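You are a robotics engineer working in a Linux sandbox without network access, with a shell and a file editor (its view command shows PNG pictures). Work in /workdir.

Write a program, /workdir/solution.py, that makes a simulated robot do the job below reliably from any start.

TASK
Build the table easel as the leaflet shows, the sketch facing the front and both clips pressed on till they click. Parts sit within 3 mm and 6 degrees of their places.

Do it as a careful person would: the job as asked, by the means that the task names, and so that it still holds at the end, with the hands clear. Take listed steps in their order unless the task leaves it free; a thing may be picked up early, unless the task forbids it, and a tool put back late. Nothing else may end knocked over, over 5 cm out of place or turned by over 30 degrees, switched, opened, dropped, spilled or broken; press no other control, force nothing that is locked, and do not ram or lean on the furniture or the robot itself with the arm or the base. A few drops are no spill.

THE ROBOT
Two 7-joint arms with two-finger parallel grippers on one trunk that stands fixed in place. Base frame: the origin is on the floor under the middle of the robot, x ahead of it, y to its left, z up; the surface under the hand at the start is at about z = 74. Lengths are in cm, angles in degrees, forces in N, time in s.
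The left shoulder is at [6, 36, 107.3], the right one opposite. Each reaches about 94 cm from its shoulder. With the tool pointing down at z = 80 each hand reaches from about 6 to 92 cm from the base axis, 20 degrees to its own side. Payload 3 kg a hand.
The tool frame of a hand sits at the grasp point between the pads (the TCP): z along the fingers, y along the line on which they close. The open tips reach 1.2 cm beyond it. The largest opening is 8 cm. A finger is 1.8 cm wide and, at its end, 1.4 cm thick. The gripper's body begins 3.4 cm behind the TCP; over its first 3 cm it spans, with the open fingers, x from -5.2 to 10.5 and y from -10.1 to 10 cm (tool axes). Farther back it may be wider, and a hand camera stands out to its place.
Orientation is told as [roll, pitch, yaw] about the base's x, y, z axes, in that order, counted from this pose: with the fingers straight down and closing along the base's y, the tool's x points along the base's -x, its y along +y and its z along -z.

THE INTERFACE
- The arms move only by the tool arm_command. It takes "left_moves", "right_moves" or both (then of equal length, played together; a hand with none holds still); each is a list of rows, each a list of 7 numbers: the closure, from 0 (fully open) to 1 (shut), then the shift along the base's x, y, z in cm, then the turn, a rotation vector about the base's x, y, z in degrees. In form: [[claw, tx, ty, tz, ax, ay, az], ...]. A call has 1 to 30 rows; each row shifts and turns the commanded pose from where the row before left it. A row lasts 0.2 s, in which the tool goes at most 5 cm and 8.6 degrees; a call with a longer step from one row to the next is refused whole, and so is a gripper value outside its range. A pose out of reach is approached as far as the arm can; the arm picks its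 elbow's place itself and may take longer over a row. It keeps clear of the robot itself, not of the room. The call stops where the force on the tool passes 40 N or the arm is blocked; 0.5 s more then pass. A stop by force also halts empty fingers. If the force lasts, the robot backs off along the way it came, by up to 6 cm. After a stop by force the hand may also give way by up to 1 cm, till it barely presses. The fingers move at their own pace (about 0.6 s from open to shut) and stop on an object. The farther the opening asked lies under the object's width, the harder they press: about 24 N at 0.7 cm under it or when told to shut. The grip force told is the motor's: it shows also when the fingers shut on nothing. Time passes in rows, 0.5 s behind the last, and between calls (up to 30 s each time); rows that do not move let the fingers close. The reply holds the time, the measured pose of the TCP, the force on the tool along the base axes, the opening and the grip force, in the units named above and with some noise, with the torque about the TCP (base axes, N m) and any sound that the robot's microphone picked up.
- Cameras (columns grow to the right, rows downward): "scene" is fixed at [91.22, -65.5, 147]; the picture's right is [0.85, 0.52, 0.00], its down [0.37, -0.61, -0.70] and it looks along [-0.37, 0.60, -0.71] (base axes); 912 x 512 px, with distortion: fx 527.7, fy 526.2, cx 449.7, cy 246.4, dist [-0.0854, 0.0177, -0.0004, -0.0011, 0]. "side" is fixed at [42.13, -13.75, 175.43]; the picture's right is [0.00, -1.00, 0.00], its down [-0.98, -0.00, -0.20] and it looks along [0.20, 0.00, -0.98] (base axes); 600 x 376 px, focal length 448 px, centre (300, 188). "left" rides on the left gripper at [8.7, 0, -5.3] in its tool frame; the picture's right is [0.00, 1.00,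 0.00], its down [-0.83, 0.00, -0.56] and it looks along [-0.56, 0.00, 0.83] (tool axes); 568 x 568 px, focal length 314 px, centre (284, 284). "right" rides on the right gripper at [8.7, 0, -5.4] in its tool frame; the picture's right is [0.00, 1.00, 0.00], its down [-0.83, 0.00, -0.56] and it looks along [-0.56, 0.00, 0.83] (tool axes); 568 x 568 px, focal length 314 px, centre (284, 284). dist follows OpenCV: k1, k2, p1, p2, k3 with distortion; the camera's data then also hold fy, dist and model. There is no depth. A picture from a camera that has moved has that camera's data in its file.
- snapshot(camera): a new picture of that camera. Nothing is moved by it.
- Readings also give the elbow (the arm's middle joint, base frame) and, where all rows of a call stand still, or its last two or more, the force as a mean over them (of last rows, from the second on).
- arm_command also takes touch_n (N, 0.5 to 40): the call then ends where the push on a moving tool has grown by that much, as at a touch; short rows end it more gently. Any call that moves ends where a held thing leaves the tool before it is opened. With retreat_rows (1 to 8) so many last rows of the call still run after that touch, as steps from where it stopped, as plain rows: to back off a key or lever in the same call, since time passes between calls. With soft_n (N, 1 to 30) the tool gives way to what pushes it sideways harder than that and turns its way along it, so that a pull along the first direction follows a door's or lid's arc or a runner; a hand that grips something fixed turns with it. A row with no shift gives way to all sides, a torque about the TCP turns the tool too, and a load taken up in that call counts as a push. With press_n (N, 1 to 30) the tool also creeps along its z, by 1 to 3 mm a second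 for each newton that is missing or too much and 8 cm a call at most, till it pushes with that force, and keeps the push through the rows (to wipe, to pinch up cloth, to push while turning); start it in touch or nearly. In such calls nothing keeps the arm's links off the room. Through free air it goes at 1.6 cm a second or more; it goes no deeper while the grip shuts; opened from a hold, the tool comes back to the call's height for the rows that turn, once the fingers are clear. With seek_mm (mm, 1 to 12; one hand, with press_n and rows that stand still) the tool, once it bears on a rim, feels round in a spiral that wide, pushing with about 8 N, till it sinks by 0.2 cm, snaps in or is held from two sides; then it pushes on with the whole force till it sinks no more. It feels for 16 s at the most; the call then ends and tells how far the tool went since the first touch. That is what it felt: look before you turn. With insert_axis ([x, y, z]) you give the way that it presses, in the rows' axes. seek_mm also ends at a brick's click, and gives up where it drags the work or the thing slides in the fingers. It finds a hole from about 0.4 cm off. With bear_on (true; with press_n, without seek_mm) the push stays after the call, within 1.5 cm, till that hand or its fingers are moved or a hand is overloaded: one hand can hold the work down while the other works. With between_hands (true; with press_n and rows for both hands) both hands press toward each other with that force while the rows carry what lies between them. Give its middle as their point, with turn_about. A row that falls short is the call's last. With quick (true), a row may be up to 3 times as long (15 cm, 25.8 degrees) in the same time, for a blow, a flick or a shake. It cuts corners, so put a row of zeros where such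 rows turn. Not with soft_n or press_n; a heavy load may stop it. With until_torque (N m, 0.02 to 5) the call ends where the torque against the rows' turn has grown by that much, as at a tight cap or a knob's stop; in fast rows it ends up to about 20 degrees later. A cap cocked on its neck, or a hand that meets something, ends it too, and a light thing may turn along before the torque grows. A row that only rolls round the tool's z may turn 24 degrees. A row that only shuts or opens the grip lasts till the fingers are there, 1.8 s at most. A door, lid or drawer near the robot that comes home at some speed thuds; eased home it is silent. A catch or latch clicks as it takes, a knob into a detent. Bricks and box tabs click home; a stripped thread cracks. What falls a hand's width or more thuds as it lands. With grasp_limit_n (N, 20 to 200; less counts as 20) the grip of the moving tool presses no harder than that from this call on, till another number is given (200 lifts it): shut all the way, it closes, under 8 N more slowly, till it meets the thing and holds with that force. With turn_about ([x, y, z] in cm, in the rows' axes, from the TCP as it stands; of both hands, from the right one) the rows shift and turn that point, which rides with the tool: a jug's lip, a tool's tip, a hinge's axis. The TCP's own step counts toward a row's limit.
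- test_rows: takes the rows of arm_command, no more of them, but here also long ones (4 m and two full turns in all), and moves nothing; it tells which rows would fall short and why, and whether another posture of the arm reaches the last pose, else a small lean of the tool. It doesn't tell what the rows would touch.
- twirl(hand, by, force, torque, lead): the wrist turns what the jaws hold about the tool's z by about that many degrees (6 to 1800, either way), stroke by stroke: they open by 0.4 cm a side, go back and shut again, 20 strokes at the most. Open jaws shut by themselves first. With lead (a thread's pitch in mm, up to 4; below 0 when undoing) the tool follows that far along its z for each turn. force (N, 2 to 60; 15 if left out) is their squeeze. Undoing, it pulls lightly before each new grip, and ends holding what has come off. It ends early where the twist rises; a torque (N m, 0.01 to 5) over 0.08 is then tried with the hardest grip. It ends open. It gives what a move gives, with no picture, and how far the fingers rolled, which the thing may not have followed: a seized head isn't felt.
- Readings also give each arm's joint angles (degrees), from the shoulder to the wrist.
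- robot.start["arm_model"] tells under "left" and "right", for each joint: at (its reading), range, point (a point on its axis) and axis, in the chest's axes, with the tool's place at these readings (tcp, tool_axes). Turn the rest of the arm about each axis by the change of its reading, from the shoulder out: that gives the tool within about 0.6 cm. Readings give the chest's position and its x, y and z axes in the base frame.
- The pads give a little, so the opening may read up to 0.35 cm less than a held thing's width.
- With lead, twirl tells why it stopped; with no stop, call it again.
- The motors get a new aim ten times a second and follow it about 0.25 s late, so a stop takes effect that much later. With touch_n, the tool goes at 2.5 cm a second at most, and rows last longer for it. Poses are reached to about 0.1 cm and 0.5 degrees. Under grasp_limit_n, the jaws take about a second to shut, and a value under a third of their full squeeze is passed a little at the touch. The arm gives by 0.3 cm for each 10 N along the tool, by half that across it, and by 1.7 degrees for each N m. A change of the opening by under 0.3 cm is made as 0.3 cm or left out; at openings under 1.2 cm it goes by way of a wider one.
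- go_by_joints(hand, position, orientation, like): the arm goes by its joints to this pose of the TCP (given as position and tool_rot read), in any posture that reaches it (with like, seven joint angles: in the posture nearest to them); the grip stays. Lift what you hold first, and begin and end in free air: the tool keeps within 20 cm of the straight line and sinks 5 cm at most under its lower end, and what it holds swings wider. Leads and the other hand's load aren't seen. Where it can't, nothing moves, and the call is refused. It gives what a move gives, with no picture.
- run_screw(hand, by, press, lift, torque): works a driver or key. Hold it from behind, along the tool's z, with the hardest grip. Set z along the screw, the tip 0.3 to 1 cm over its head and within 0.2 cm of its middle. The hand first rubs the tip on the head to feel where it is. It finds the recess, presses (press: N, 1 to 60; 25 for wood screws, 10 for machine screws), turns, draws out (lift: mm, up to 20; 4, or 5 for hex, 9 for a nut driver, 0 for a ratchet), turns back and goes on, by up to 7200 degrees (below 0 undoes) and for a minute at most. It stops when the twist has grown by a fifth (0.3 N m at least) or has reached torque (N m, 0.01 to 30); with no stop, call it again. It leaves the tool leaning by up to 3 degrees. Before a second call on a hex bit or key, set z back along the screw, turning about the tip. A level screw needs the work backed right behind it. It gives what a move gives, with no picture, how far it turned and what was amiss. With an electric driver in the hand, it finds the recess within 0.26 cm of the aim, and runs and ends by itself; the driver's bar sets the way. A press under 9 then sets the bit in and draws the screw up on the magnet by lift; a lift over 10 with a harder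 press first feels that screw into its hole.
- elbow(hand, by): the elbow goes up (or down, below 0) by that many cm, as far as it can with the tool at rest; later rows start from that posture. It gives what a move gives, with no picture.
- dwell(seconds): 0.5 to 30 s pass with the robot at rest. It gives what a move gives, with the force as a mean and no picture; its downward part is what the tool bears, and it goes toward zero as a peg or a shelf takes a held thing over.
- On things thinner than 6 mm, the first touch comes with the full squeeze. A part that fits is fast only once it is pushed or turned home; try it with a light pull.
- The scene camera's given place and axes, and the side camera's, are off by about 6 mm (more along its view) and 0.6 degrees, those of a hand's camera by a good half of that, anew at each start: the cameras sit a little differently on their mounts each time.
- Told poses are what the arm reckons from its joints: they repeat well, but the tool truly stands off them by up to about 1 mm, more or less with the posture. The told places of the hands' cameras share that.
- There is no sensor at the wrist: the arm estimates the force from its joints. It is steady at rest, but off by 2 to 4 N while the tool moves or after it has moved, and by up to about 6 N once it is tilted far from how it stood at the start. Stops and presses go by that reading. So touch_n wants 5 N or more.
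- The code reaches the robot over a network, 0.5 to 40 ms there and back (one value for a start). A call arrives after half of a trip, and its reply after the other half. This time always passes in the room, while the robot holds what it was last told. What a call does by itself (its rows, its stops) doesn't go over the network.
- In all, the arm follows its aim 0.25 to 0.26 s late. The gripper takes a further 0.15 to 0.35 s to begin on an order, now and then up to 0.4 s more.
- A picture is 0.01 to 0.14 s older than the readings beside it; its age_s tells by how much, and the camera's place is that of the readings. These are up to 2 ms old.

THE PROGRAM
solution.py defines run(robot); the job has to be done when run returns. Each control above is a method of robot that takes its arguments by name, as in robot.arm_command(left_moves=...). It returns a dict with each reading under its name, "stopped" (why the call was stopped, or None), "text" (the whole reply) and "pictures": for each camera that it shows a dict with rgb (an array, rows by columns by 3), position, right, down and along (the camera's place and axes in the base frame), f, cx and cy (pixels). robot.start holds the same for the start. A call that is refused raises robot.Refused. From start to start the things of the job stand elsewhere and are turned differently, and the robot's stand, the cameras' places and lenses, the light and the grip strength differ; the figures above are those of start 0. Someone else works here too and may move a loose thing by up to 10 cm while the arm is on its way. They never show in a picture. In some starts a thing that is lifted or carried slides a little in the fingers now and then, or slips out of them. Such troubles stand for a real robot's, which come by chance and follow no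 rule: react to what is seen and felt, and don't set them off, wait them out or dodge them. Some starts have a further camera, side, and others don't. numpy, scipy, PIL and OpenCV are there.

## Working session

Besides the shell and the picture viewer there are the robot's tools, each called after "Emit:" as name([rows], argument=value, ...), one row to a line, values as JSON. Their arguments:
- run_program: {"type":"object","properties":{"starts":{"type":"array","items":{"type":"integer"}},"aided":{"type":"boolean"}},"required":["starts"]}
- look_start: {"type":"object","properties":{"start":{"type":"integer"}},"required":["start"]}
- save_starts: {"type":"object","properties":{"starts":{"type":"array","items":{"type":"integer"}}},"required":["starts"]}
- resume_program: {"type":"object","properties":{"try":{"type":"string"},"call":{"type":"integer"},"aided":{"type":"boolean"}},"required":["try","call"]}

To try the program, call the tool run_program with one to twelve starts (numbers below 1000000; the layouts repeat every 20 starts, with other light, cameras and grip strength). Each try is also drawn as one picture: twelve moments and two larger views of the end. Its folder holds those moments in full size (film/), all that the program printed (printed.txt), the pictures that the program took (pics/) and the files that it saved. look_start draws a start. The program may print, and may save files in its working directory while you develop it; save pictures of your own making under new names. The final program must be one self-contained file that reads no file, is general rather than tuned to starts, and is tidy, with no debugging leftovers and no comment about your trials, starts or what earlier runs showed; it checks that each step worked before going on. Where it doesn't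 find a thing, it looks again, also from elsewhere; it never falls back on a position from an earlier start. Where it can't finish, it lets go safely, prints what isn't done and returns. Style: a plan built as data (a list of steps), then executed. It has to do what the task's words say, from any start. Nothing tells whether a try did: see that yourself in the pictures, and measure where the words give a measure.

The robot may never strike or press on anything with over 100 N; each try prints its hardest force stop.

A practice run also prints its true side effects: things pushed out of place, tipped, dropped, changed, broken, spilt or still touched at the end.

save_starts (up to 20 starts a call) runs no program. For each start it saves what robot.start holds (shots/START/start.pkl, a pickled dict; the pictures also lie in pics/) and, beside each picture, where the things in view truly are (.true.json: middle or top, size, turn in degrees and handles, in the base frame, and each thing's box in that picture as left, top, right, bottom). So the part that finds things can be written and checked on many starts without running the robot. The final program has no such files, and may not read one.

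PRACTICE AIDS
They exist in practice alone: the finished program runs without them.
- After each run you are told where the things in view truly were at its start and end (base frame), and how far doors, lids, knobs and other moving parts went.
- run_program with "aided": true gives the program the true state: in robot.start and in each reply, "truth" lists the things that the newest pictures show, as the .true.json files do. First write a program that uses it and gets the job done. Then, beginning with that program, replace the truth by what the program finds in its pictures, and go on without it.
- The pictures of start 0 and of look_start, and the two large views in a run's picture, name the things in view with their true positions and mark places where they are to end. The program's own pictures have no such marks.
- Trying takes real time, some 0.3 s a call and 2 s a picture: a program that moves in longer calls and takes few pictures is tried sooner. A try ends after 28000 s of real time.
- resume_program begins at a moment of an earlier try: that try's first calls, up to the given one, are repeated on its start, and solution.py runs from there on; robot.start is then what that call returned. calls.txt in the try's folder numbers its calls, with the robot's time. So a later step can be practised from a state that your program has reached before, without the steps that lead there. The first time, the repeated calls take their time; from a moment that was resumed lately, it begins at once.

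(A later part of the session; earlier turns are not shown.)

```bash
cd /workdir; cat src/j_work.py src/k_plan.py
```

```text
# ---------------------------------------------------------------------------- handling the parts

# Offsets along the easel's x and y that are tried in turn when a part bears on a rim, in steps of its play there.
NUDGES = np.array([(0, 0), (0, 0), (0.8, 0.8), (-0.8, -0.8), (0.8, -0.8), (-0.8, 0.8), (0, 0), (1.6, 0), (0, 1.6),
                   (-1.6, 0), (0, -1.6), (1.6, 1.6), (-1.6, -1.6), (1.6, -1.6), (-1.6, 1.6), (2.7, 2.7), (-2.7, -2.7)])
# How much higher one notch of a bar is held while the other one enters.
TILT = 0.7


class Builder(Bench):
    """Carries out the steps of the plan."""

    def __init__(self, robot):
        super().__init__(robot)
        self.in_work, self.dead_ends, self.found_free = None, 0, {}

    def next_step(self):
        """Of two like parts, the one for the farther seat comes first, so that none is carried over the other."""
        peers = [step for step in self.undone() if step.number == self.undone()[0].number]
        parts = self.loose_parts(peers[0].kind)
        if not (parts and self.all_of(BASE)):
            return peers[0]
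        return max(peers, key=lambda step: np.linalg.norm(self.seat(step)[:3, 3] - parts[0].middle()))

    def loose_parts(self, kind):
        return [thing for thing in self.all_of(kind) if thing not in self.seated.values()]

    def advance(self, step):
        """Makes the next move of a step: brings its part to the seat, to the other hand or to the table."""
        self.in_work = next((thing for thing in self.things if thing.hand), None)
        self.dead_ends += 1
        thing, source, move = self.choose(step)
        self.in_work, self.dead_ends = thing, 0
        note("way", step.name, move.action, move.hand.name, move.grip.tool[:3, 3], move.grip.width, lean(move.site.tool(move.grip)),
             move.site.frame[:3, 3], move.onward and move.onward.tool[:3, 3])
        try:
            self.carry_out(move, thing, source, step)
        except Trouble:
            thing.setbacks.append(move._replace(site=None))
            raise

    def carry_out(self, move, thing, source, step):
        self.park(move.hand.partner)
        if move.action == "drag":
            return self.drag(move.hand, thing, move.grip, source, move.site)
        if move.action == "hoist":
            return self.hoist(move.hand, thing, move.grip, move.site)
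        if thing.hand is None:
            self.take(move.hand, thing, move.grip, source)
        if move.action == "hand over":
            self.hand_over(thing, move)
        elif move.action == "set down":
            self.set_down(thing, move)
        else:
            self.put_in(thing, move, step)

    def choose(self, step):
        """The part to use for a step, where it comes from, and its next move."""
        held, blockers = [thing for thing in self.things if thing.hand], self.lying_on(step)
        if held and (held[0].kind is not step.kind or blockers):
            return held[0], None, self.move_aside(held[0])
        strays = [thing for thing in blockers if thing.kind is not step.kind]
        for thing in () if held else itertools.chain(strays, self.soon_shut_in(step)):
            source = self.source_of(thing)
            found = self.into_the_open(thing, source)
            for _, move in found or (dragged(self.hands, source, self.bare) if thing in strays else ()):
                return thing, source, move
        parts = held or [thing for thing in blockers if thing not in strays] or self.loose_parts(step.kind)
        if not parts:
            raise Trouble(f"the {step.kind.name} is not to be seen")
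        seat, out, cases = self.seat(step), self.base.pose[:3, :3] @ step.out, []
        for thing in parts:
            source, depth = self.source_of(thing), step.rims[0].height + 0.5
            seats = [Site(step.kind, seat @ twin, source.room, out, depth) for twin in step.kind.twins]
            cases.append((thing, source, self.plans(thing, source, seats)))
        for results in zip(*(plans for _, _, plans in cases)):
            found = [(cost + np.linalg.norm(thing.middle() - seat[:3, 3]) / 12, thing, source, move)
                     for (thing, source, _), moves in zip(cases, results) for cost, move in moves]
            if found:
                return min(found, key=lambda entry: entry[0])[1:]
        raise Trouble(f"no grip leads from where the {step.kind.name} is to its seat")

    def source_of(self, thing):
        if thing.hand:
            return InHand(thing, self.room(thing))
        return Site(thing.kind, thing.pose, self.room(thing), taking=True, setbacks=thing.setbacks)

    def lying_on(self, step):
        """The loose parts that are in the way of a step's part, in its seat or just over it."""
        places = [inverse(shifted(self.seat(step), height * Z)) for height in (0, 1.5, 3)]
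        return [thing for kind in PINCHES for thing in self.loose_parts(kind) if not thing.hand and any(
            step.kind.solid.distance(apply(place @ thing.pose, kind.outline)).min() < -0.1 for place in places)]

    def soon_shut_in(self, step):
        """The parts of later steps that the growing easel will put out of the hands' way."""
        for thing in self.things:
            later = [other for other in self.undone() if other.kind is thing.kind is not step.kind]
            unmoved = np.linalg.norm(thing.middle() - self.found_free.get(thing, 0)) < 1
            if later and thing in self.loose_parts(thing.kind) and not unmoved and len(thing.setbacks) < 3:
                before = self.undone()[:self.undone().index(later[0])]
                used = [part for other in before for part in self.loose_parts(other.kind)]
                then = self.room(thing, *used).plus(*self.outlines(before))
                if shortlist(self.hands, Site(thing.kind, thing.pose, then, taking=True), 1):
                    self.found_free[thing] = thing.middle()
                else:
                    yield thing

    def plans(self, thing, source, seats):
        """The first moves of ever more roundabout ways from a source to a seat."""
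        hands, steady, spots_for = self.hands, thing.kind not in (SIDE, BOARD), functools.partial(self.spots, thing)
        if not thing.hand or failures(thing.setbacks, thing.hand, thing.grip) < 2:
            yield direct(hands, source, seats)
        if steady:
            yield by_way_of(hands, source, seats, np.eye(4), spots_for)
        yield from_hand_to_hand(hands, source, seats)
        yield from_hand_to_hand(hands, source, seats, and_back=True)
        for way in ways_up(thing.kind, 0) if steady else [np.eye(4)]:
            yield by_way_of(hands, source, seats, way, spots_for)
        if thing.hand:
            yield direct(hands, source, seats)
        yield self.into_the_open(thing, source)
        if not thing.hand:
            yield hoisted(hands, source) or dragged(hands, source, self.bare)
            weak = Site(thing.kind, thing.pose, source.room, taking=True, hold=WEDGED)
            yield from_hand_to_hand(hands, weak, seats) or from_hand_to_hand(hands, weak, seats, and_back=True)

    def into_the_open(self, thing, source):
        """The move that brings a part to a free spot on the table, as nearly upright as its grip allows."""
        for ways in ([np.eye(4)], ways_up(thing.kind, 0), ways_up(thing.kind, -1)):
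            found = [entry for way in ways for each in tipped(thing.kind, way)
                     for entry in setting_down(self.hands, source, each, functools.partial(self.spots, thing))]
            if found:
                return [min(found, key=lambda entry: entry[0])]
        return []

    def move_aside(self, thing):
        found = self.into_the_open(thing, self.source_of(thing))
        if not found:
            raise Trouble(f"there is no place to set the {thing.kind.name} down")
        return found[0][1]

    def finish(self):
        """Sets down what is still held and takes the hands clear."""
        for thing in [thing for thing in self.things if thing.hand]:
            hand = thing.hand
            with contextlib.suppress(Trouble):
                self.set_down(thing, self.move_aside(thing))
            if thing.hand:
                with contextlib.suppress(Trouble):
                    hand.move(shifted(hand.tool, (TABLE - hand.tool[2, 3]) * Z), pace=0.5, touch_n=6)
                hand.open_to(thing.grip.width + 1.5)
                self.forget(thing)
                hand.move(hand.tool @ pose(-8 * Z), pace=1, touch_n=15)
        for hand in self.hands:
            with contextlib.suppress(Trouble):
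                self.travel(hand, pose((44, 27 * hand.outward, 114), TOOL_DOWN))

    def recover(self, trouble):
        """Gets the hands free after a trouble and finds out how things stand."""
        thing, place = self.in_work, self.in_work and self.in_work.middle()
        for hand in self.hands:
            hand.stay(2)
            if self.held(hand) and not self.holds(hand):
                self.forget(self.held(hand))
                hand.move(shifted(hand.tool, 4 * Z), pace=1, touch_n=15)
        if not (thing in self.things and thing.hand):
            return self.review(place, thing)
        self.inspect_hold(thing)
        if isinstance(trouble, Mislaid) or len(thing.setbacks) % 2 == 0:
            self.review()

    def post_watcher(self, thing, place, tool):
        """Brings the free hand to where it will see what the holding hand can't: how the part sits along the pads.

        Gives the hands that can watch the part when it is at this place and the holding hand at this pose.
        """
        hand, watcher = thing.hand, thing.hand.partner
        way = divided([hand.tool, tool], 4, 20)
        postures = hand.chain.solve(way, [hand.posture] * len(way), margin=2.0)[0]
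        swept = [arm_points(hand.chain, posture, on_way, hand.gap) for posture, on_way in zip(postures, way)]
        room = self.with_arm(self.room(), hand).plus(*swept)
        hiders = [(other.kind.solid, other.pose) for other in self.things if other is not thing]
        hiders += [(GRIPPER, tool), (fingers(round(hand.gap, 1)), tool)]
        for lookout in lookouts(watcher, room, hiders, apply(place, thing.kind.outline[::5]), tool[:3, 0]):
            with contextlib.suppress(Trouble):
                self.travel(watcher, lookout)
                watcher.open_to(WIDEST)
                note("watcher", apply(inverse(place), (lookout @ watcher.mount)[:3, 3]), lean(lookout))
                return [hand, watcher]
        return [hand]

    # ---- taking and letting go

    def holds(self, hand):
        return abs(hand.gap - self.held(hand).grip.width) < min(0.45, 0.7 * self.held(hand).grip.width)

    def check_hold(self, hand):
        if not self.holds(hand):
            raise Trouble("the part has slipped out")

    def come_up(self, hand, thing, grip, site, freedom=at_rest):
        """Brings a hand before a part and measures the part from there; gives that pose and the one at the part."""
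        approach = inverse(site.tool(grip)) @ site.empty_way(grip)[1][-1]
        hand.closure = 1 - site.gap(grip) / WIDEST
        self.travel(hand, site.tool(grip) @ approach)
        there = self.relocate(thing, hand.look(), freedom, wary=len(thing.setbacks) < 2)
        if not there or apart(thing.kind, thing.pose, site.frame) > 0.6:
            raise Trouble("the part is not where it was")
        goal = thing.pose @ grip.closing
        hand.move(goal @ approach, goal @ pose((0, 0, -3.5)), pace=3)
        return goal @ approach, goal

    def grasp(self, hand, thing, grip, site, freedom=at_rest):
        before, goal = self.come_up(hand, thing, grip, site, freedom)
        if not hand.move(goal, pace=0.5, touch_n=8, settle=1) and self.relocate(thing, hand.look(), freedom):
            hand.move(thing.pose @ grip.closing, settle=1)
            if grip.rock != FIRM:
                hand.open_to(grip.width + 0.1)
            hand.open_to(0)
            note("gripped", hand.gap, hand.readings[hand.name + "_grip_force"], hand.force)
            if abs(hand.gap - grip.width) < (0.45 if grip.rock == WEDGED else 0.3):
                thing.frame, thing.hand, thing.grip = inverse(grip.tool), hand, grip
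                return
            hand.open_to(site.gap(grip))
        hand.move(before, pace=1.5)
        raise Trouble("the fingers did not get round the part")

    def drag(self, hand, thing, press, source, site):
        """Slides a part over the table under the fingertips."""
        before, goal = self.come_up(hand, thing, press, source)
        hand.move(goal, pace=1)
        if hand.move(shifted(goal, -1.5 * Z), pace=0.15, touch_n=5):
            end = site.tool(press)
            hand.move(shifted(end, Z * (hand.tool - end)[2, 3]), pace=0.3, press_n=7, insert_axis=[0.0, 0.0, -1.0])
            thing.frame = settled(thing.kind, site.frame)
        hand.aim = hand.tool
        lifted = shifted(hand.tool, 0.5 * Z)
        hand.move(lifted, lifted @ inverse(goal) @ before, pace=1.5, settle=1)
        if not self.relocate(thing, hand.look(), wary=True):
            raise Trouble("the part did not follow the fingers")

    def take(self, hand, thing, grip, site):
        self.grasp(hand, thing, grip, site)
        shift = hand.tool[:3, 3] - site.tool(grip)[:3, 3]
        lifts = [pose(tool[:3, 3] + shift, hand.tool[:3, :3]) for tool in site.loaded_way(grip)[1]]
        hand.move(lifts[0], pace=0.6)
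        hand.move(*lifts[1:], pace=3)

    def hoist(self, hand, thing, grip, site):
        """Lifts the board by an ear. It swings down about it, as far as the friction of the pads allows."""
        self.take(hand, thing, grip, site)
        ear, tilt = (0, 0, 15.3), np.degrees(np.arctan2(-thing.pose[2, 1], thing.pose[2, 2]))
        thing.frame = thing.frame @ pose(ear, turn(X, tilt - np.clip(tilt, -33, 33))) @ inverse(pose(ear))
        thing.grip = grip._replace(tool=inverse(thing.frame))
        self.inspect_hold(thing)

    def inspect_hold(self, thing):
        self.measure_hold(thing, [hand.look() for hand in self.post_watcher(thing, thing.pose, thing.hand.tool)])

    def measure_hold(self, thing, views):
        self.check_hold(thing.hand)
        down = -thing.hand.tool[2, :3] * (1, 0, 1)
        starts = [np.r_[slide * down, 0, np.radians(tip), 0] for slide, tip in (
            (0, 0), (1.1, 0), (2.2, 0), (3.3, 0), (0, 12), (0, -12), (0, 24), (0, -24))]
        return self.refit(thing, views, in_fingers(thing, 0.05, 0.5), *(in_fingers(thing, 0.5, 5, at) for at in starts))

    def let_go(self, hand, grip, site):
        back = inverse(site.tool(grip)) @ site.empty_way(grip)[1][-1]
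        start = hand.aim
        hand.open_to(site.gap(grip))
        hand.move(start @ pose((0, 0, -2.5)), pace=0.8)
        hand.move(start @ back, pace=3, settle=1)

    def set_down(self, thing, move):
        hand, grip, site = move.hand, move.grip, move.site
        self.travel(hand, site.loaded_way(grip)[1][-1])
        self.measure_hold(thing, [hand.look()])
        goal = site.frame @ inverse(thing.frame)
        hand.move(shifted(goal, 1.2 * Z), pace=2)
        hand.move(shifted(goal, -0.2 * Z), pace=0.15, touch_n=6, settle=1)
        thing.hand, thing.frame = None, settled(thing.kind, site.frame)
        self.let_go(hand, grip, site)
        if not self.relocate(thing, hand.look()):
            raise Trouble("the part did not stay where it was set down")

    def hand_over(self, thing, move):
        giver, taker, grip, site = move.hand, move.hand.partner, move.grip, move.site
        self.travel(giver, site.tool(grip))
        self.measure_hold(thing, [giver.look()])
        thing.pass_to(None)
        try:
            meeting = Site(thing.kind, thing.pose, self.with_arm(site.room.eased(), giver), taking=True)
            if meeting.cost(taker, move.onward, loaded=False) == np.inf:
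                raise Trouble("the hands have no room to meet")
            self.grasp(taker, thing, move.onward, meeting, loose)
        except Trouble:
            thing.pass_to(giver)
            raise
        self.let_go(giver, grip, site)
        self.park(giver)

    # ---- putting in

    def put_in(self, thing, move, step):
        hand = thing.hand
        fitting = Fitting(self, thing, step, move)
        fitting.line_up()
        try:
            fitting.feed()
        except Trouble:
            if not (step.press and hand.clicked):
                if self.holds(hand):
                    fitting.draw_out()
                raise
        if step.press:
            self.pressed_on.add(step.name)
            with contextlib.suppress(Trouble):
                fitting.centre(next(other for other in PLAN if other.kind is BOARD))
        thing.pass_to(None)
        self.let_go(hand, fitting.grip, fitting.site)
        self.check_seat(thing, step, [watcher.look() for watcher in fitting.watchers])

    def check_seat(self, thing, step, views):
        """Makes sure that a part has stayed in its seat after the fingers have left it."""
        self.measure_easel(views)
        seat = self.seat(step)
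        support = self.refit(thing, views, in_seat(thing, seat), loose(thing, 0.4, 3))
        note("released", support, to_twist(inverse(seat) @ thing.pose @ nearest_twin(step.kind, thing.pose, seat)) * (1, 1, 1, 57.3, 57.3, 57.3))
        if support < 0.55 or not self.sits(thing, step):
            raise Trouble("the part is not in its seat")
        self.seated[step.name] = thing


class Fitting:
    """One part on its way into its seat, watched by the hand that holds it and, from the side, by the other."""

    def __init__(self, builder, thing, step, move):
        self.builder, self.thing, self.hand, self.step = builder, thing, thing.hand, step
        self.grip, self.site = move.grip, move.site
        self.twin = nearest_twin(step.kind, builder.seat(step), move.site.frame)
        self.watchers = [self.hand]
        self.seat = self.spread = None
        self.backs = np.zeros(len(step.notches))

    def measure(self, roughly=False):
        builder, views = self.builder, [watcher.look() for watcher in self.watchers]
        if not builder.measure_easel(views, roughly=roughly):
            raise Mislaid("the easel is not where it was")
        builder.measure_hold(self.thing, views)
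        builder.measure_easel(views, self.thing)
        self.seat = builder.seat(self.step)
        planned, actual = builder.bearings(self.step)
        along = apply(inverse(builder.base.pose @ self.step.seat), planned)[:, 0]
        self.spread = np.polyfit(along, apply(inverse(self.seat), actual)[:, 0] - along, 1)[0]
        note("at", self.heights(), self.miss(), 12 * self.spread)

    def miss(self):
        part = self.thing.pose @ inverse(self.twin)
        return np.array([apply(inverse(self.seat) @ part, (x, 0, 0))[:2] - (x * (1 + self.spread), 0) for x in self.step.notches])

    def heights(self, tool=None):
        """How far the part's notches, or its foot, stand above their places."""
        part = (self.hand.tool if tool is None else tool) @ self.thing.frame @ inverse(self.twin)
        feet = np.outer(self.step.notches, X)
        return (apply(part, feet) - apply(self.seat, feet)) @ self.site.out

    def tool_for(self, heights, backs=(0.0,), right=0.0):
        """The tool's pose with the part's notches at these heights and this far back, and the whole to the right."""
        axes = turn(Y, np.degrees(heights[0] - heights[-1]) / 12) @ turn(Z, np.degrees(backs[-1] - backs[0]) / 12)
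        shift = np.mean(heights) * self.site.out + self.seat[:3, :2] @ (right, np.mean(backs))
        return shifted(self.seat @ self.step.entry @ pose(axes=axes), shift) @ self.twin @ inverse(self.thing.frame)

    def way_in(self):
        """The poses from the seat outward, planned anew. If that fails by a hair, the plan made before will do."""
        room = self.builder.room(self.thing).eased()
        site = Site(self.step.kind, self.seat @ self.twin, room, self.site.out, self.site.depth)
        grips_now = InHand(self.thing, room).grips
        grip = next((grip for grip in grips_now if site.cost(self.hand, grip) < np.inf), None)
        if grip:
            self.grip, self.site = grip, site
        elif np.greater(difference(site.tool(grips_now[0]), self.site.tool(self.grip)), (0.4, 3)).any():
            raise Trouble("there is no room for the hand at the seat")
        return self.site.loaded_way(self.grip)[1]

    def line_up(self):
        """Brings the part to just over its seat."""
        builder, hand = self.builder, self.hand
        self.seat = builder.seat(self.step)
        above = [shifted(self.way_in()[-1], height * Z) for height in (3, 1.5, 0)]
        builder.travel(hand, above[hand.chain.solve(above, margin=3.0)[1].argmax()])
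        self.measure(roughly=True)
        with contextlib.suppress(Trouble):
            self.way_in()
        at_rim = shifted(self.seat, self.step.rims[-1].height * self.site.out)
        self.watchers = builder.post_watcher(self.thing, at_rim, self.site.tool(self.grip))
        self.measure(roughly=True)
        way = self.way_in()
        hand.move(way[-1], pace=1.5)
        if hand.move(*reversed(way), pace=0.5, touch_n=10, settle=1):
            hand.move(way[-1], pace=0.5, touch_n=20)
            raise Mislaid("something is in the way")

    def feed(self):
        """Takes the part past the rims of its seat one by one, and then home."""
        step, tries = self.step, Counter()
        self.hand.clicked = False
        while not (step.press and self.hand.clicked):
            self.measure()
            ahead = [rim for rim in step.rims for height in self.heights() if height > rim.height - 0.15]
            if tries[0] and self.heights().max() < 0.15 and not step.press:
                break
            if tries[len(ahead)] == (len(NUDGES) if ahead else 4):
                raise Trouble("the part does not go in")
            if ahead:
                self.pass_rim(ahead[0], NUDGES[tries[len(ahead)]] * ahead[0].play)
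            else:
                self.push_home()
            tries[len(ahead)] += 1

    def pass_rim(self, rim, nudge):
        """Lowers the part a little way past a rim. A bar is tilted, so as to enter one notch at a time.

        A part that bears on the rim pushes things aside, so it is lifted off and measured again first.
        """
        hand, notches = self.hand, np.array(self.step.notches)
        outside = self.heights() > rim.height - 0.15
        first = np.where(outside, self.heights(self.seat @ self.twin @ self.thing.grip.tool), np.inf).argmin()
        self.backs[first] = nudge[1]
        floor = max([other.height + 0.3 for other in self.step.rims if other.height < rim.height], default=0)
        roof = min([other.height - 0.3 for other in self.step.rims if other.height > rim.height], default=np.inf)

        def tool_at(over):
            height = rim.height + over
            heights = np.where(outside, min(height + TILT, roof), np.clip(height - TILT, floor, rim.height - 0.3))
            heights[first] = height
            return self.tool_for(heights, self.backs + rim.aside, notches[first] * self.spread + nudge[0])

        note("rim", rim.height, first, nudge)
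        if self.heights()[first] < rim.height + 0.25:
            hand.move(tool_at(0.55), pace=0.3, touch_n=15, settle=1)
            self.measure()
        for over in (0.5, 0.2, -0.35):
            touched = hand.creep(tool_at(over))
            if touched:
                break
        note("down", over, touched, self.heights(), self.miss(), hand.force)

    def push_home(self):
        """Takes the part right down. A rail or the ledge brings the sides upright on the way."""
        hand, level = self.hand, np.ones(len(self.step.notches))
        sway = -self.off_centre(self.step) * (len(level) > 1)
        if not hand.creep(self.tool_for(0.25 * level, right=sway)):
            hand.creep(self.tool_for(-0.25 * level, right=sway), touch_n=9)
        note("home", 0, self.heights(), self.miss(), hand.force, sway)
        for force in self.step.press:
            if not hand.clicked and self.heights().max() < 0.28:
                hand.stay(12, press_n=force, insert_axis=[float(v) for v in -self.site.out])
                note("pressed", force, hand.clicked, self.heights(), self.miss(), hand.force)
        if self.step.press and not hand.clicked:
            hand.move(self.tool_for((self.step.rims[-1].height + 0.6) * level), pace=0.3)

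    def off_centre(self, step):
        """How far a step's part, or else its seat, stands to the right of its place in the plan."""
        there = self.builder.seated[step.name].pose if step.name in self.builder.seated else self.seat
        return (inverse(self.builder.base.pose @ step.seat) @ there)[0, 3]

    def centre(self, step):
        """Pressing can push the board aside: slides it back to the middle by the clip that is now fast on it."""
        self.hand.stay(2)
        self.hand.aim = self.hand.tool
        for _ in range(5):
            self.measure()
            note("centre", self.off_centre(step), self.off_centre(self.step))
            if abs(self.off_centre(step)) < 0.05:
                return
            self.hand.creep(shifted(self.hand.tool, -1.4 * self.off_centre(step) * self.seat[:3, 0]))

    def draw_out(self):
        """Takes the part out of its seat again, held level so that it lifts nothing with it."""
        level = np.ones(len(self.step.notches))
        for height in (self.heights().max(), self.step.rims[0].height + 1.5):
            self.hand.move(self.tool_for(height * level), pace=0.2, touch_n=15)


# ---------------------------------------------------------------------------- the plan

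# number: that of the leaflet's step; seat: the part's pose in the base's frame; notches: where along its length
# it bears; out: the way in which it comes out of its seat; entry: how it is held off its seat while it goes in;
# press: the forces that are tried in turn till it clicks.
Step = namedtuple("Step", "number name kind seat rims notches out entry press", defaults=[(0,), Z, np.eye(4), ()])
# A height over the seat at which the part can catch, its play there along x and y, and how far back it is held.
Rim = namedtuple("Rim", "height play aside", defaults=[0.0])

LEAN = turn(X, -18.6)
BOARD_SEAT = pose((-2.5, -2.66, 5.4), LEAN) @ pose((0, -0.3, 0))
SOCKET_RIMS = [Rim(1.2, (0.06, 0.06))]
# A rail first catches the loose sides' prongs in its notches, and only then drops into theirs.
RAIL_RIMS = [Rim(2.8, (0.06, 0), aside=0.25), Rim(1.4, (0.05, 0.05))]
CLIP_RIMS = [Rim(1.48, (0.03, 0.07)), Rim(0.5, (0.13, 0))]
PLAN = [
    Step(2, "left side", SIDE, pose((-8.5, 0, 0.8)), SOCKET_RIMS),
    Step(2, "right side", SIDE, pose((3.5, 0, 0.8)), SOCKET_RIMS),
    Step(3, "low rail", RAIL, pose((-2.5, 4.8, 2.6)), RAIL_RIMS, (-6, 6)),
    Step(4, "top rail", RAIL, pose((-2.5, 2.2, 13.0)), RAIL_RIMS, (-6, 6)),
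    Step(5, "ledge", LEDGE, pose((-2.5, -3.95, 3.8)), [Rim(0.6, (0.08, 0.08))], (-6, 6)),
    Step(6, "board", BOARD, BOARD_SEAT, [Rim(0.7, (0, 0.1))], entry=pose((0, -0.04, 0), turn(X, 0.7))),
    Step(7, "left clip", CLIP, BOARD_SEAT @ pose((-5.5, 0, 13.52)), CLIP_RIMS, out=LEAN @ Z, press=(18, 30)),
    Step(7, "right clip", CLIP, BOARD_SEAT @ pose((5.5, 0, 13.52)), CLIP_RIMS, out=LEAN @ Z, press=(18, 30)),
    Step(8, "cup", CUP, pose((9.2, 3.0, 0.8)), SOCKET_RIMS),
]
MOST_MOVES, MOST_DEAD_ENDS = 14, 4


def note(*a):
    pass


def run(robot):
    builder, moves = Builder(robot), Counter()

    def attempt(work, *arguments):
        try:
            work(*arguments)
        except Trouble as trouble:
            print(f"Looking again, because {trouble}.")
            note("TROUBLE", trouble)
            with contextlib.suppress(Trouble):
                builder.recover(trouble)

    attempt(builder.survey)
    while builder.undone() and moves[builder.undone()[0].name] < MOST_MOVES and builder.dead_ends < MOST_DEAD_ENDS:
        moves[builder.undone()[0].name] += 1
        attempt(builder.advance, builder.next_step())
        if not builder.undone():
            attempt(builder.review)
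    builder.finish()
    left = ", ".join(step.name for step in builder.undone())
    print(f"Not done: {left}." if left else "The easel is built.")
```

```bash
cd /workdir; cat src/i_bench.py src/b_parts.py; ls runs/051_start176 runs/051_start176/film
```

```text
# ---------------------------------------------------------------------------- the bench

KIT = {BASE: 1, RACK: 1, HOLDER: 1, SIDE: 2, BOARD: 1, CLIP: 2, LEDGE: 1, RAIL: 2, CUP: 1}
# Camera places for the left hand, with pitch and yaw; the right hand's are their mirror images.
LOOKOUTS = [((40, 26, 119), 24, 0), ((60, 24, 119), 24, 0), ((62, 16, 115), 10, 0), ((56, 32, 115), 12, -85),
            ((54, 14, 115), 15, 65)]
MORE_LOOKOUTS = [((34, 18, 116), 34, -35), ((64, 20, 115), 18, -22), ((48, 42, 117), 22, -45)]
CONFIRMED, CERTAIN = 0.5, 0.62
ABOUT_TURN = pose(axes=turn(Z, 180))


class Bench:
    """The table, what is known of the things on it, and the two hands that look at them."""

    def __init__(self, robot):
        readings = dict(robot.start)
        self.hands = [Hand(robot, name, readings) for name in ("left", "right")]
        self.hands[0].partner, self.hands[1].partner = reversed(self.hands)
        self.things, self.seated, self.pressed_on = [], {}, set()
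        self.last_places, self.last_built = {}, []
        self.backdrop, self.bounds, self.bare = np.zeros((0, 3)), Bounds(0, np.inf, np.inf), np.zeros((0, 2))

    def all_of(self, kind):
        return [thing for thing in self.things if thing.kind is kind]

    @property
    def base(self):
        if not self.all_of(BASE):
            raise Trouble("the base is not to be seen")
        return self.all_of(BASE)[0]

    def held(self, hand):
        return next((thing for thing in self.things if thing.hand is hand), None)

    # ---- moving about

    def room(self, *without):
        clouds = [apply(t.pose, t.kind.outline) for t in self.things if t not in without]
        return Room(np.vstack([self.backdrop, *clouds]), self.bounds)

    def outlines(self, steps):
        """Points on the parts of these steps as they will stand in the easel, and a little above."""
        return [apply(self.base.pose @ step.seat, step.kind.outline) + lift * Z for step in steps for lift in (0, 1)]

    def with_arm(self, room, hand):
        return room.plus(arm_points(hand.chain, hand.posture, hand.tool, hand.gap))

    def travel(self, hand, goal):
        thing = self.held(hand)
        room = self.with_arm(self.room(thing), hand.partner)
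        gap = hand.gap if thing else max(hand.gap, WIDEST * (1 - hand.closure))
        load = thing and (thing.kind.solid, thing.frame)
        route = next(filter(hand.can_follow, room.routes(hand, goal, gap, load)), None)
        if route is None:
            raise Trouble(f"there is no clear way for the {hand.name} hand")
        hand.move(*route, settle=1)
        if difference(hand.tool, goal)[0] > 1:
            raise Trouble(f"the {hand.name} hand fell short")

    def park(self, hand, insist=True):
        """Takes a hand out to its side, and the other one first if that is in its way."""
        goal = pose((36, 56 * hand.outward, 113), TOOL_DOWN)
        try:
            if difference(hand.tool, goal)[0] > 3:
                self.travel(hand, goal)
        except Trouble:
            if not insist:
                raise
            self.park(hand.partner, insist=False)
            self.travel(hand, goal)

    # ---- looking

    def survey(self):
        """Looks the table over from above, adjusts the cameras and finds everything."""
        for hand in self.hands:
            hand.move(shifted(hand.tool, Z * (113 - hand.tool[2, 3])))
        views = self.look_round(LOOKOUTS)
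        for hand in self.hands:
            hand.table_shade = table_shade([view for view in views if view.hand is hand])
        self.take_stock(views, self.hands)
        self.calibrate(views)
        if self.missing():
            self.search(views, self.take_stock(views, self.hands), self.hands)
            self.calibrate(views)
        self.sort_out()

    def calibrate(self, views):
        """Adjusts the cameras and all that was found to each other, and charts the rest of the table."""
        unknowns = {thing: at_rest(thing, 0.15, 1) for thing in self.things}
        unknowns.update({hand: mount_error(hand, 0.2, 0.2) for hand in self.hands})
        unknowns.update({view: Unknown(np.eye(4), 0.04, 0.05) for view in views})
        Fit(views, unknowns, self.things).refine(((6, 2.5), (4, 1.5), (4, 1.2))).commit()
        self.backdrop, self.bounds, self.bare = Chart(views, self.things).backdrop()

    def review(self, place=None, doubted=None):
        """Looks the table over again, closely at one place, and brings what is known of it up to date."""
        views = self.look_at(place) if place is not None else []
        for hand in self.hands:
            self.park(hand)
        views += self.look_round(LOOKOUTS)
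        if doubted in self.things:
            self.reconsider(doubted, views)
        self.take_stock(views)
        if self.all_of(BASE) and not self.measure_easel(views, roughly=True):
            self.last_built = [(step.kind, step.seat) for step in PLAN if step.name in self.seated]
            self.forget(self.base, *self.seated.values())
            self.take_stock(views)
        safe = self.pinned(views)
        for thing in sorted(self.things, key=lambda thing: list(KIT).index(thing.kind)):
            if thing.hand is None and thing not in safe:
                share, count = self.confirmation(thing, views)
                if share < 0.6 and count > 20:
                    note("doubt", thing.kind.name, share, count)
                    self.reconsider(thing, views)
        self.search(views, self.take_stock(views))
        self.sort_out()
        for step in PLAN:  # dev
            if step.name in self.seated:  # dev
                thing, seat = self.seated[step.name], self.base.pose @ step.seat  # dev
                note("  seated", step.name, to_twist(inverse(seat) @ thing.pose @ nearest_twin(step.kind, thing.pose, seat)) * (1, 1, 1, 57.3, 57.3, 57.3))
        if not any(map(self.held, self.hands)):
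            self.bare = Chart(views, self.things).backdrop()[2]

    def confirmation(self, thing, views):
        return Fit(views, {thing: at_rest(thing, 0.05, 0.5)}, self.things).refine().support()[thing]

    def pinned(self, views):
        """The parts that can't have left the easel, as a part that went on after them is seen in its seat."""
        built = [step for step in PLAN if step.name in self.seated and step.kind is not CUP]
        for last in reversed(built):
            if np.greater(self.confirmation(self.seated[last.name], views), (0.7, 40)).all():
                return [self.seated[step.name] for step in built if step.number < last.number]
        return []

    def reconsider(self, thing, views):
        """Keeps a thing's pose, unless another one explains the pictures clearly better or none does.

        Little can be seen of a part that is built in, so it takes more to believe that it has left its seat.
        """
        present = Fit(views, {thing: at_rest(thing, 0.05, 0.5)}, self.things).refine().quality(thing)
        self.things.remove(thing)
        quality, fit = self.find(thing.kind, views, [thing.pose])
        note("reconsider", thing.kind.name, present, quality)
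        margin, least, gone = (0.25, CERTAIN, 0.2) if thing in self.seated.values() else (0.12, CONFIRMED, 0.3)
        if quality > max(present + margin, least):
            thing.frame = fit.commit().things[0].frame
            note("moved", thing.middle(), thing.pose[2, :3])
        elif present < gone:
            return self.forget(thing)
        self.things.append(thing)

    def forget(self, *things):
        self.last_places.update({thing.kind: thing.middle() for thing in things})
        self.things = [thing for thing in self.things if thing not in things]
        self.seated = {name: thing for name, thing in self.seated.items() if thing not in things}

    def sort_out(self):
        """Works out which parts are in their seats. Of a clip, only its click tells."""
        self.seated = {}
        for step in PLAN if self.all_of(BASE) else ():
            for thing in self.all_of(step.kind):
                there = thing.hand is None and apart(step.kind, thing.pose, self.seat(step)) < 1.5
                if there and (step.name in self.pressed_on if step.press else self.sits(thing, step)):
                    self.seated[step.name] = thing

    def undone(self):
        return [step for step in PLAN if step.name not in {*self.seated, *self.pressed_on}]

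    def sits(self, thing, step):
        """Whether a part is right down in its seat. It may lean there, as the rails will set a side upright."""
        seat = self.seat(step)
        miss = inverse(seat) @ thing.pose @ nearest_twin(step.kind, thing.pose, seat)
        feet = apply(miss, np.outer(step.notches, X)) - np.outer(step.notches, X)
        return (np.abs(feet + 0.15 * Z) < (0.3, 0.5, 0.35)).all() and difference(miss, np.eye(4))[1] < 5.5

    def look_round(self, lookouts):
        views, free = [], [hand for hand in self.hands if not self.held(hand)]
        for (x, y, z), pitch, yaw in lookouts:
            for hand in free:
                hand.move(hand.tool_for_camera((x, y * hand.outward, z), pitch, yaw * hand.outward))
            views += [hand.look() for hand in free]
        return views

    def look_at(self, place):
        """Close pictures of one place, from as many sides as a free hand can get to."""
        views = []
        for hand in sorted(self.hands, key=lambda hand: -hand.outward * place[1]):
            if not self.held(hand) and len(views) < 2:
                self.park(hand.partner)
                for pitch, yaw in ((30, 0), (5, -70), (0, 0), (5, 70)):
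                    along = (turn(Z, yaw) @ turn(Y, pitch) @ TOOL_DOWN @ hand.mount[:3, :3])[:, 2]
                    camera = (*place[:2], TABLE + 2) - 36 * along
                    with contextlib.suppress(Trouble):
                        self.travel(hand, hand.tool_for_camera(camera, pitch, yaw))
                        views.append(hand.look())
                self.park(hand)
        return views

    def missing(self):
        return [kind for kind, count in KIT.items() for _ in range(count - len(self.all_of(kind)))]

    def search(self, views, hints, hands=()):
        """Takes more pictures while something is missing: from elsewhere, and of what looked most like it."""
        for close, enough in ((True, CERTAIN), (False, CERTAIN), (True, CONFIRMED)):
            if self.missing() and (hints or not close):
                for hand in self.hands:
                    self.park(hand)
                views += sum(map(self.look_at, hints[:2]), []) if close else self.look_round(MORE_LOOKOUTS)
                hints = self.take_stock(views, hands, enough)

    def take_stock(self, views, hands=(), enough=CERTAIN):
        """Looks in these pictures for all that is missing; gives the places where something is in doubt.

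        A base that is found again brings along what was built on it.
        """
        hints = []
        for kind in (kind for kind in self.missing() if kind in self.missing()):
            quality, fit = self.find(kind, views, hands=hands if kind is BASE else ())
            if quality > (enough if kind in PINCHES else CONFIRMED):
                self.things += fit.commit().things[:None if kind is BASE else 1]
                note("found", kind.name, quality, self.things[-1].middle(), self.things[-1].pose[2, :3])
            elif fit:
                hints.append(fit.things[0].middle())
        return hints

    def find(self, kind, views, former=(), hands=()):
        """The quality and the fit of the best pose for one more thing of this kind."""
        load = [(rider, seat) for rider, seat in STORED.get(kind, ()) if rider is not RAIL and not self.seated]
        load += self.last_built if kind is BASE else []
        best = 0.0, None
        for guesses, askew in self.guesses(kind, views, former):
            found = recognise(kind, guesses, views, self.things, load, hands, askew)
            best = found if found[0] > best[0] else best
            note("seeking", kind.name, len(guesses), askew, best[0])
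            if best[0] > CERTAIN or (best[0] > CONFIRMED and kind not in PINCHES):
                break
        return best

    def guesses(self, kind, views, former):
        """Lists of poses to try, and whether askew: the part's usual places, the table, on and against things."""
        seats = [stand.pose @ seat for stand in self.things for stored, seat in STORED.get(stand.kind, ())
                 if stored is kind]
        seats += [seat @ ABOUT_TURN for seat in seats if len(kind.twins) == 1]
        seats += [self.base.pose @ step.seat for step in PLAN if step.kind is kind and self.all_of(BASE)]
        seats = [seat for seat in seats if not crowded(Thing(kind, seat), self.all_of(kind), 0.3)]
        yield [*former, *seats], False
        chart, ways = Chart(views, self.things), resting(kind)
        lying = chart.guesses(kind, ways[1:], [TABLE], 6) if kind in PINCHES else []
        yield chart.guesses(kind, ways[:1], [TABLE], 8) + lying, False
        if kind in PINCHES:
            yield [*former, *seats], True
            place = apply(former[0], kind.solid.middle) if former else self.last_places.get(kind)
            yield [] if place is None else chart.tumbled(kind, place, 4), True
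            yield chart.guesses(kind, ways, [TABLE + 1.1, TABLE + 2.0], 8), True

    def relocate(self, thing, view, freedom=at_rest, wary=False):
        """Corrects a part's pose from a close picture; tells whether it is still there."""
        fit = Fit([view], {thing: freedom(thing, 0.5, 3)}, self.things)
        share, count = fit.search(pixels_for(1.5, thing, [view])).refine().support(wary)[thing]
        note("relocate", thing.kind.name, fit.colouring(thing), share, count, fit.twists()[:3], np.degrees(fit.twists()[3:]))
        there = share * count / (count + 4) > (0.55 if wary else 0.42) and fit.colouring(thing) > 0.3
        if there:
            fit.commit()
        return there

    def refit(self, thing, views, slight, *large):
        """Adjusts a part's pose slightly, or by much if that explains the pictures clearly better.

        Gives the share of its edges that the pictures then confirm.
        """
        best = Fit(views, {thing: slight}, self.things).refine()
        share, count = best.support(inner=0.3)[thing]
        for unknown in large:
            fit = Fit(views, {thing: unknown}, self.things).search(36).refine()
            support = fit.support(inner=0.3)[thing]
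            if support[0] > share + 0.04 + 2 / (count + 1) and unknown.plausible():
                note("refit", thing.kind.name, share, support, fit.twists()[:3], np.degrees(fit.twists()[3:]))
                best, (share, count) = fit, support
            if share > 0.82:
                break
        best.commit()
        return share

    def measure_easel(self, views, held=None, roughly=False):
        """Corrects the poses of the base, the parts on it and a part in a hand; tells whether the easel is there.

        All pictures but the first may be a little out, as the two arms don't reckon quite alike.
        """
        base, riders = self.base, dict.fromkeys(self.seated.values(), self.base)
        if roughly:
            Fit(views, {base: at_rest(base, 0.5, 1.6)}, self.things, riders).search(20).commit()
        unknowns = {self.seated[step.name]: in_seat(self.seated[step.name], base.pose @ step.seat)
                    for step in PLAN if step.name in self.seated}
        unknowns.update({view: Unknown(view.hand.mount, 0.08, 0.12) for view in views[1:]})
        unknowns.update({base: at_rest(base, 0.12, 0.4)} | ({held: in_fingers(held, 0.1, 1)} if held else {}))
        fit = Fit(views, unknowns, self.things, riders).refine(((9, 3.5), (5, 2), (4, 1.2)))
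        support = fit.support(wary=False)
        note("measure", *(f"{t.kind.name[:2]} {support[t][0]:.2f}/{support[t][1]}" for t in support),
             *(unknowns[v].twist[:3] for v in views[1:2]))
        shares, counts = np.transpose([support[thing] for thing in support if thing is not held])
        fit.commit()
        return shares @ counts > CONFIRMED * counts.sum()

    def bearings(self, step):
        """The points at which a part touches others in its seat: as planned, and as those parts truly stand."""
        points, planned, actual = apply(self.base.pose @ step.seat, step.kind.outline), [], []
        earlier = itertools.takewhile(lambda other: other is not step, PLAN)
        bearers = [(self.base.pose @ done.seat, self.seated[done.name]) for done in earlier if done.name in self.seated]
        for place, bearer in [(self.base.pose, self.base), *bearers]:
            planned.append(points[bearer.kind.solid.distance(apply(inverse(place), points)) < 0.3])
            stands = bearer.pose @ nearest_twin(bearer.kind, bearer.pose, place)
            actual.append(apply(stands @ inverse(place), planned[-1]))
        return np.vstack(planned), np.vstack(actual)

    def seat(self, step):
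        """Where a part has to go: its place in the plan, moved as the parts that bear it are."""
        planned, actual = self.bearings(step)
        if not len(planned):
            return self.base.pose @ step.seat
        spin = Rotation.align_vectors(actual - actual.mean(0), planned - planned.mean(0))[0].as_matrix()
        return pose(actual.mean(0), spin) @ pose(-planned.mean(0)) @ self.base.pose @ step.seat

    def spots(self, thing, way):
        """Sites on the bare table, the most open ones first, at which a part could be set down this way up."""
        before = itertools.takewhile(lambda step: step.kind is not thing.kind, self.undone())
        room, bare, solid = self.room(thing).plus(*self.outlines(before)), cKDTree(self.bare), thing.kind.solid
        tall = cKDTree(room.points[room.points[:, 2] > TABLE + 3, :2])
        middles = sorted(self.bare[::23], key=lambda at: 0.15 * np.linalg.norm(at - (55, 0))
                         - min(tall.query(at)[0], 18) - 1.5 * min(room.inland(at), 10))
        extent = np.vstack([block(*zip(solid.low - 1.5, solid.high + 1.5)), thing.kind.skin[::9]])
        chosen, spots = [], []
        for middle in middles:
            if len(spots) < 200 and all(np.linalg.norm(middle - other) > 6 for other in chosen):
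                frames = [pose((*middle, TABLE), turn(Z, yaw)) @ way for yaw in np.arange(0, 360, 22.5)]
                frames = [frame for frame in frames if bare.query(apply(frame, extent)[:, :2])[0].max() < CELL
                          and room.clearance(solid, shifted(frame, Z)) > 0.99]
                chosen += [middle] * bool(frames)
                spots += frames
        return [Site(thing.kind, spot, room, depth=0.5) for spot in spots]


# ---------------------------------------------------------------------------- the kit

class Kind:
    """A sort of part. Its origin is under its middle; x runs to the easel's right, y to its back."""

    def __init__(self, name, colour, blocks, symmetry=1, sheet=None, rounding=0.04):
        self.name, self.colour, self.solid, self.rounding = name, colour, Solid(blocks), rounding
        self.edges, self.juts = self.solid.creases()
        self.skin, self.skin_normals = self.solid.skin(0.5)
        self.papered = np.zeros(len(self.skin), bool)
        if sheet is not None:
            self.edges = np.vstack([self.edges, sheet[[(0, 1), (1, 5), (5, 4), (4, 0)]]])
            self.juts = np.vstack([self.juts, np.zeros((4, 3))])
            self.papered = Solid([sheet]).distance(self.skin) < 0
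        self.outline = self.solid.outline(0.5)
        self.twins = [pose(axes=turn(Z, 360 * i / symmetry)) for i in range(symmetry)]

    def inset(self, edges, normals):
        """How far from the sharp edges the rounded ones appear, along these normals to the lines of sight."""
        jut = np.sqrt(2) * (self.juts[edges] * normals).sum(1)
        return self.rounding * np.where(np.abs(jut) > 1, np.sign(jut) - jut, -0.3 * jut)


THICK = around(0, 0.9)
BASE = Kind("base", "red wood", carved(around(0, 24), around(0, 15), 2.0, [
    (around(-8.5, 1.0), around(0, 12.1), 0.8),
    (around(3.5, 1.0), around(0, 12.1), 0.8),
    (around(9.2, 3.7), around(3.0, 3.7), 0.8)]), rounding=0.1)
SIDE = Kind("side", "pale wood", [
    block(THICK, (-6, -5.5), (0, 4.3)),
    block(THICK, (-5.5, 3.6), (0, 3.6)),
    taper(THICK, (-2.35, 3.6), (3.6, 13.6), top_y=(0.4, 3.6)),
    taper(THICK, (0.4, 1.7), (13.6, 15), top_y=(0.785, 1.7)),
    block(THICK, (2.7, 3.6), (13.6, 15)),
    block(THICK, (3.6, 4.3), (0, 4.6)),
    block(THICK, (4.3, 5.3), (0, 3.2)),
    block(THICK, (5.3, 6), (0, 4.6))])
RAIL = Kind("rail", "pale wood", flipped(carved(around(0, 16), THICK, 2.8, [
    (around(x, 1.02), THICK, 1.4) for x in (-6, 6)]), 2.8), symmetry=2)
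LEDGE = Kind("ledge", "red wood", flipped(carved(around(0, 19), around(0, 2.9), 1.6, [
    (around(x, 1.06), around(0, 2.9), 1.0) for x in (-6, 6)]), 1.6)
    + [b + (0, 0, 1.6) for b in carved(around(0, 19), (-1.45, 0.55), 0.7, [
        (around(0, 18.05), (-1.1, 0.2), 0.0)])])
BOARD = Kind("board", "brown wood", carved(around(0, 19), around(0, 0.6), 15.5, [
    (around(x, 3.2), around(0, 0.6), 15.0) for x in (-5.5, 5.5)]),
    sheet=block(around(0, 17.1), (-0.33, -0.29), (1.5, 14.45)), rounding=0.02)
CLIP = Kind("clip", "red", flipped(carved(around(0, 3), around(0, 1.3), 2.6, [
    (around(0, 3), around(0, 0.7), 1.2)]), 2.6), symmetry=2, rounding=0.12)
CUP = Kind("cup", "blue", carved(around(0, 3.6), around(0, 3.6), 6.0, [
    (around(0, 3.1), around(0, 3.1), 0.3)]), symmetry=4)
RACK = Kind("rack", "dark wood", carved(around(0, 17), around(0, 25), 1.8, [
    *((around(x, 1.04), around(5, 12.2), 0.6) for x in (-4, 4)),
    *((around(0, 16.2), around(y, 1.04), 0.8) for y in (-5, -10))]))
HOLDER = Kind("holder", "dark wood", carved(around(0, 20), around(0, 12), 2.0, [
    (around(0, 19.2), around(4, 0.74), 0.5)]) + [block(around(0, 14), around(-3.2, 0.6), (2, 4))])

# What the stands are made to hold, and where.
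STORED = {
    RACK: [(SIDE, pose((x, 5, 0.6))) for x in (-4, 4)] + [(RAIL, pose((0, y, 0.8))) for y in (-5, -10)],
    HOLDER: [(BOARD, pose((0, 4, 0.5)))] + [(CLIP, pose((x, -3.2, 2.6))) for x in (-4, 4)],
}
runs/051_start176:
calls.txt
film
film.png
log.txt
pics
printed.txt
solution.py
spy.pkl
state_101.pkl
state_154.pkl
state_203.pkl
state_24.pkl
state_293.pkl
state_357.pkl
state_421.pkl
state_485.pkl
state_63.pkl

runs/051_start176/film:
00_0s.png
01_55s.png
02_83s.png
03_131s.png
04_168s.png
05_215s.png
06_294s.png
07_382s.png
08_515s.png
09_780s.png
10_975s.png
11_1207s.png
```

```bash
cd /workdir; cat tmp/u3.py tmp/calls.py; python3 tmp/calls.py runs/051_start176 154 170 | cut -c1-300;  python3 tmp/calls.py runs/051_start176 203 216 | cut -c1-300; ls runs/051_start176/pics | sed -n 30,110p | tr '\n' ' '
```

```text
import sys; sys.path.insert(0,'/workdir/dev')
from tools import *
ims=[]
class V: pass
for a in sys.argv[2:]:
    r,cs=a.split(':'); d=pickle.load(open('runs/'+r+'/spy.pkl','rb'))
    for p in d['pics']:
        if p['call'] in map(int,cs.split(',')):
            v=V(); v.rgb=cv2.imdecode(p['rgb'],1); im=overlay(v,[],float(sys.argv[1])).copy(); cv2.putText(im,str(p['call']),(4,16),0,.6,(0,255,255),2); ims.append(im)
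grid(ims,min(len(ims),max(1,int(1300/ims[0].shape[1]))))
import sys,pickle
d=pickle.load(open(sys.argv[1]+'/spy.pkl','rb'))
a,b=int(sys.argv[2]),int(sys.argv[3])
for n,name,k,o in d['calls']:
    if a<=n<=b and name=='arm_command':
        kk={x:(len(y) if isinstance(y,list) else y) for x,y in k.items()}
        print(n,name,kk)
        if len(sys.argv)>4: print(o['text']); print([x for x in o])
        else:
            h='left' if 'left_moves' in k else 'right'
            print('   ',o['t'],o[h+'_position'],o[h+'_tool_rot'],'F',o[h+'_wrist_force'],'T',o[h+'_torque'],'gap',o[h+'_finger_gap'],o[h+'_grip_force'],o['stopped'])
156 arm_command {'right_moves': 30}
    254.1 [46.51, -50.84, 113.72] [0.3, 0.0, 22.4] F [-1.1, 2.8, 0.1] T [-0.29, -0.07, 0.03] gap 1.85 0.0 None
157 arm_command {'right_moves': 5}
    255.7 [35.96, -56.0, 112.92] [0.3, 0.0, 0.2] F [-0.9, 2.0, -0.4] T [-0.07, -0.01, 0.14] gap 1.85 0.1 None
159 arm_command {'left_moves': 30}
    262.5 [54.56, 42.89, 89.42] [0.0, -16.9, 45.1] F [-1.9, -0.2, 0.4] T [-0.07, -0.39, 0.0] gap 1.22 0.2 None
160 arm_command {'left_moves': 3}
    263.6 [54.51, 42.9, 84.58] [0.1, -16.9, 45.0] F [-0.5, -2.7, 1.0] T [0.36, -0.28, 0.17] gap 1.22 0.1 None
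162 arm_command {'left_moves': 2}
    264.6 [55.0, 43.39, 82.21] [0.0, -16.9, 45.1] F [-1.2, -0.3, 1.2] T [0.03, -0.15, -0.02] gap 1.22 0.0 None
163 arm_command {'left_moves': 4}
    265.9 [55.72, 44.11, 78.83] [0.1, -16.9, 45.0] F [0.4, -2.2, 0.5] T [0.06, -0.2, 0.24] gap 1.22 0.1 None
164 arm_command {'left_moves': 11, 'touch_n': 5}
    267.7 [55.66, 44.1, 78.24] [0.1, -16.9, 45.0] F [-1.0, -0.4, 2.5] T [-0.12, -0.27, 0.17] gap 1.22 0.1 stopped in row 7 (left hand): the force on the tool changed by as much as was asked; the commanded pose now lies on the row's line, as far along as the tool got
165 arm_command {'left_moves': 15, 'press_n': 7, 'insert_axis': 3}
    271.2 [51.48, 44.78, 78.13] [-0.3, -16.9, 45.1] F [1.8, -1.8, 5.1] T [0.05, -0.19, 0.08] gap 1.25 0.7 None
166 arm_command {'left_moves': 7}
    273.1 [50.07, 43.69, 84.04] [-0.3, -16.9, 45.1] F [-0.4, -0.7, -0.7] T [0.05, -0.28, -0.06] gap 1.22 0.1 None
168 arm_command {'left_moves': 2}
    274.1 [50.08, 43.69, 84.04] [-0.3, -16.9, 45.1] F [-0.5, -0.7, -0.7] T [0.05, -0.29, -0.07] gap 1.22 0.0 None
169 arm_command {'right_moves': 2}
    275.0 [36.01, -55.96, 112.93] [0.3, 0.0, -0.2] F [-1.8, 3.0, -0.1] T [-0.23, -0.11, 0.08] gap 1.85 0.1 None
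205 arm_command {'right_moves': 13}
    346.9 [36.07, -55.9, 113.02] [0.1, -0.2, 0.1] F [-0.2, 2.7, 0.3] T [-0.21, -0.01, 0.02] gap 1.85 0.0 None
207 arm_command {'left_moves': 11}
    349.7 [51.46, 44.01, 84.25] [-0.1, -0.1, 15.2] F [-0.7, 0.3, 0.3] T [-0.09, -0.29, 0.19] gap 1.22 0.0 None
209 arm_command {'left_moves': 2}
    350.7 [51.53, 43.87, 81.61] [1.8, -0.7, 14.8] F [-1.1, -1.5, -0.2] T [0.09, -0.26, 0.27] gap 1.22 0.0 None
210 arm_command {'left_moves': 4}
    352.0 [51.6, 43.99, 78.06] [1.8, -0.8, 14.8] F [-0.3, -0.8, 1.1] T [0.14, -0.06, 0.2] gap 1.22 0.1 None
211 arm_command {'left_moves': 10, 'touch_n': 5}
    354.1 [51.55, 43.98, 77.11] [1.8, -0.7, 14.8] F [-0.9, -0.8, 0.9] T [-0.02, -0.09, 0.21] gap 1.22 0.1 stopped in row 8 (left hand): the force on the tool changed by as much as was asked; the commanded pose now lies on the row's line, as far along as the tool got
212 arm_command {'left_moves': 30, 'press_n': 7, 'insert_axis': 3}
    360.7 [42.94, 45.73, 77.03] [0.3, -0.4, 15.5] F [0.9, -1.1, 7.1] T [0.09, -0.15, 0.11] gap 1.24 0.8 None
213 arm_command {'left_moves': 4, 'press_n': 7, 'insert_axis': 3}
    362.0 [41.86, 46.0, 77.02] [-0.3, -0.4, 15.6] F [3.7, -2.1, 6.4] T [0.12, -0.16, 0.21] gap 1.25 1.2 None
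214 arm_command {'left_moves': 7}
    363.9 [41.58, 45.94, 83.23] [0.0, -0.1, 15.6] F [0.5, -1.6, 0.9] T [0.34, -0.09, -0.01] gap 1.22 0.1 None
216 arm_command {'left_moves': 2}
    364.9 [41.58, 45.95, 83.22] [0.0, -0.1, 15.6] F [0.4, -1.6, 0.9] T [0.33, -0.1, -0.01] gap 1.22 0.0 None
026_left.png 027_right.json 027_right.png 035_left.json 035_left.png 039_left.json 039_left.png 047_left.json 047_left.png 052_left.json 052_left.png 053_right.json 053_right.png 056_left.json 056_left.png 057_right.json 057_right.png 062_left.json 062_left.png 063_right.json 063_right.png 067_left.json 067_left.png 068_right.json 068_right.png 072_left.json 072_left.png 073_right.json 073_right.png 080_left.json 080_left.png 083_left.json 083_left.png 091_left.json 091_left.png 096_left.json 096_left.png 097_right.json 097_right.png 100_left.json 100_left.png 101_right.json 101_right.png 106_left.json 106_left.png 107_right.json 107_right.png 110_left.json 110_left.png 111_right.json 111_right.png 116_left.json 116_left.png 117_right.json 117_right.png 123_right.json 123_right.png 126_right.json 126_right.png 134_right.json 134_right.png 139_right.json 139_right.png 140_left.json 140_left.png 144_right.json 144_right.png 145_left.json 145_left.png 149_right.json 149_right.png 150_left.json 150_left.png 154_right.json 154_right.png 155_left.json 155_left.png 160_right.json 160_right.png 161_left.json 161_left.png 
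```

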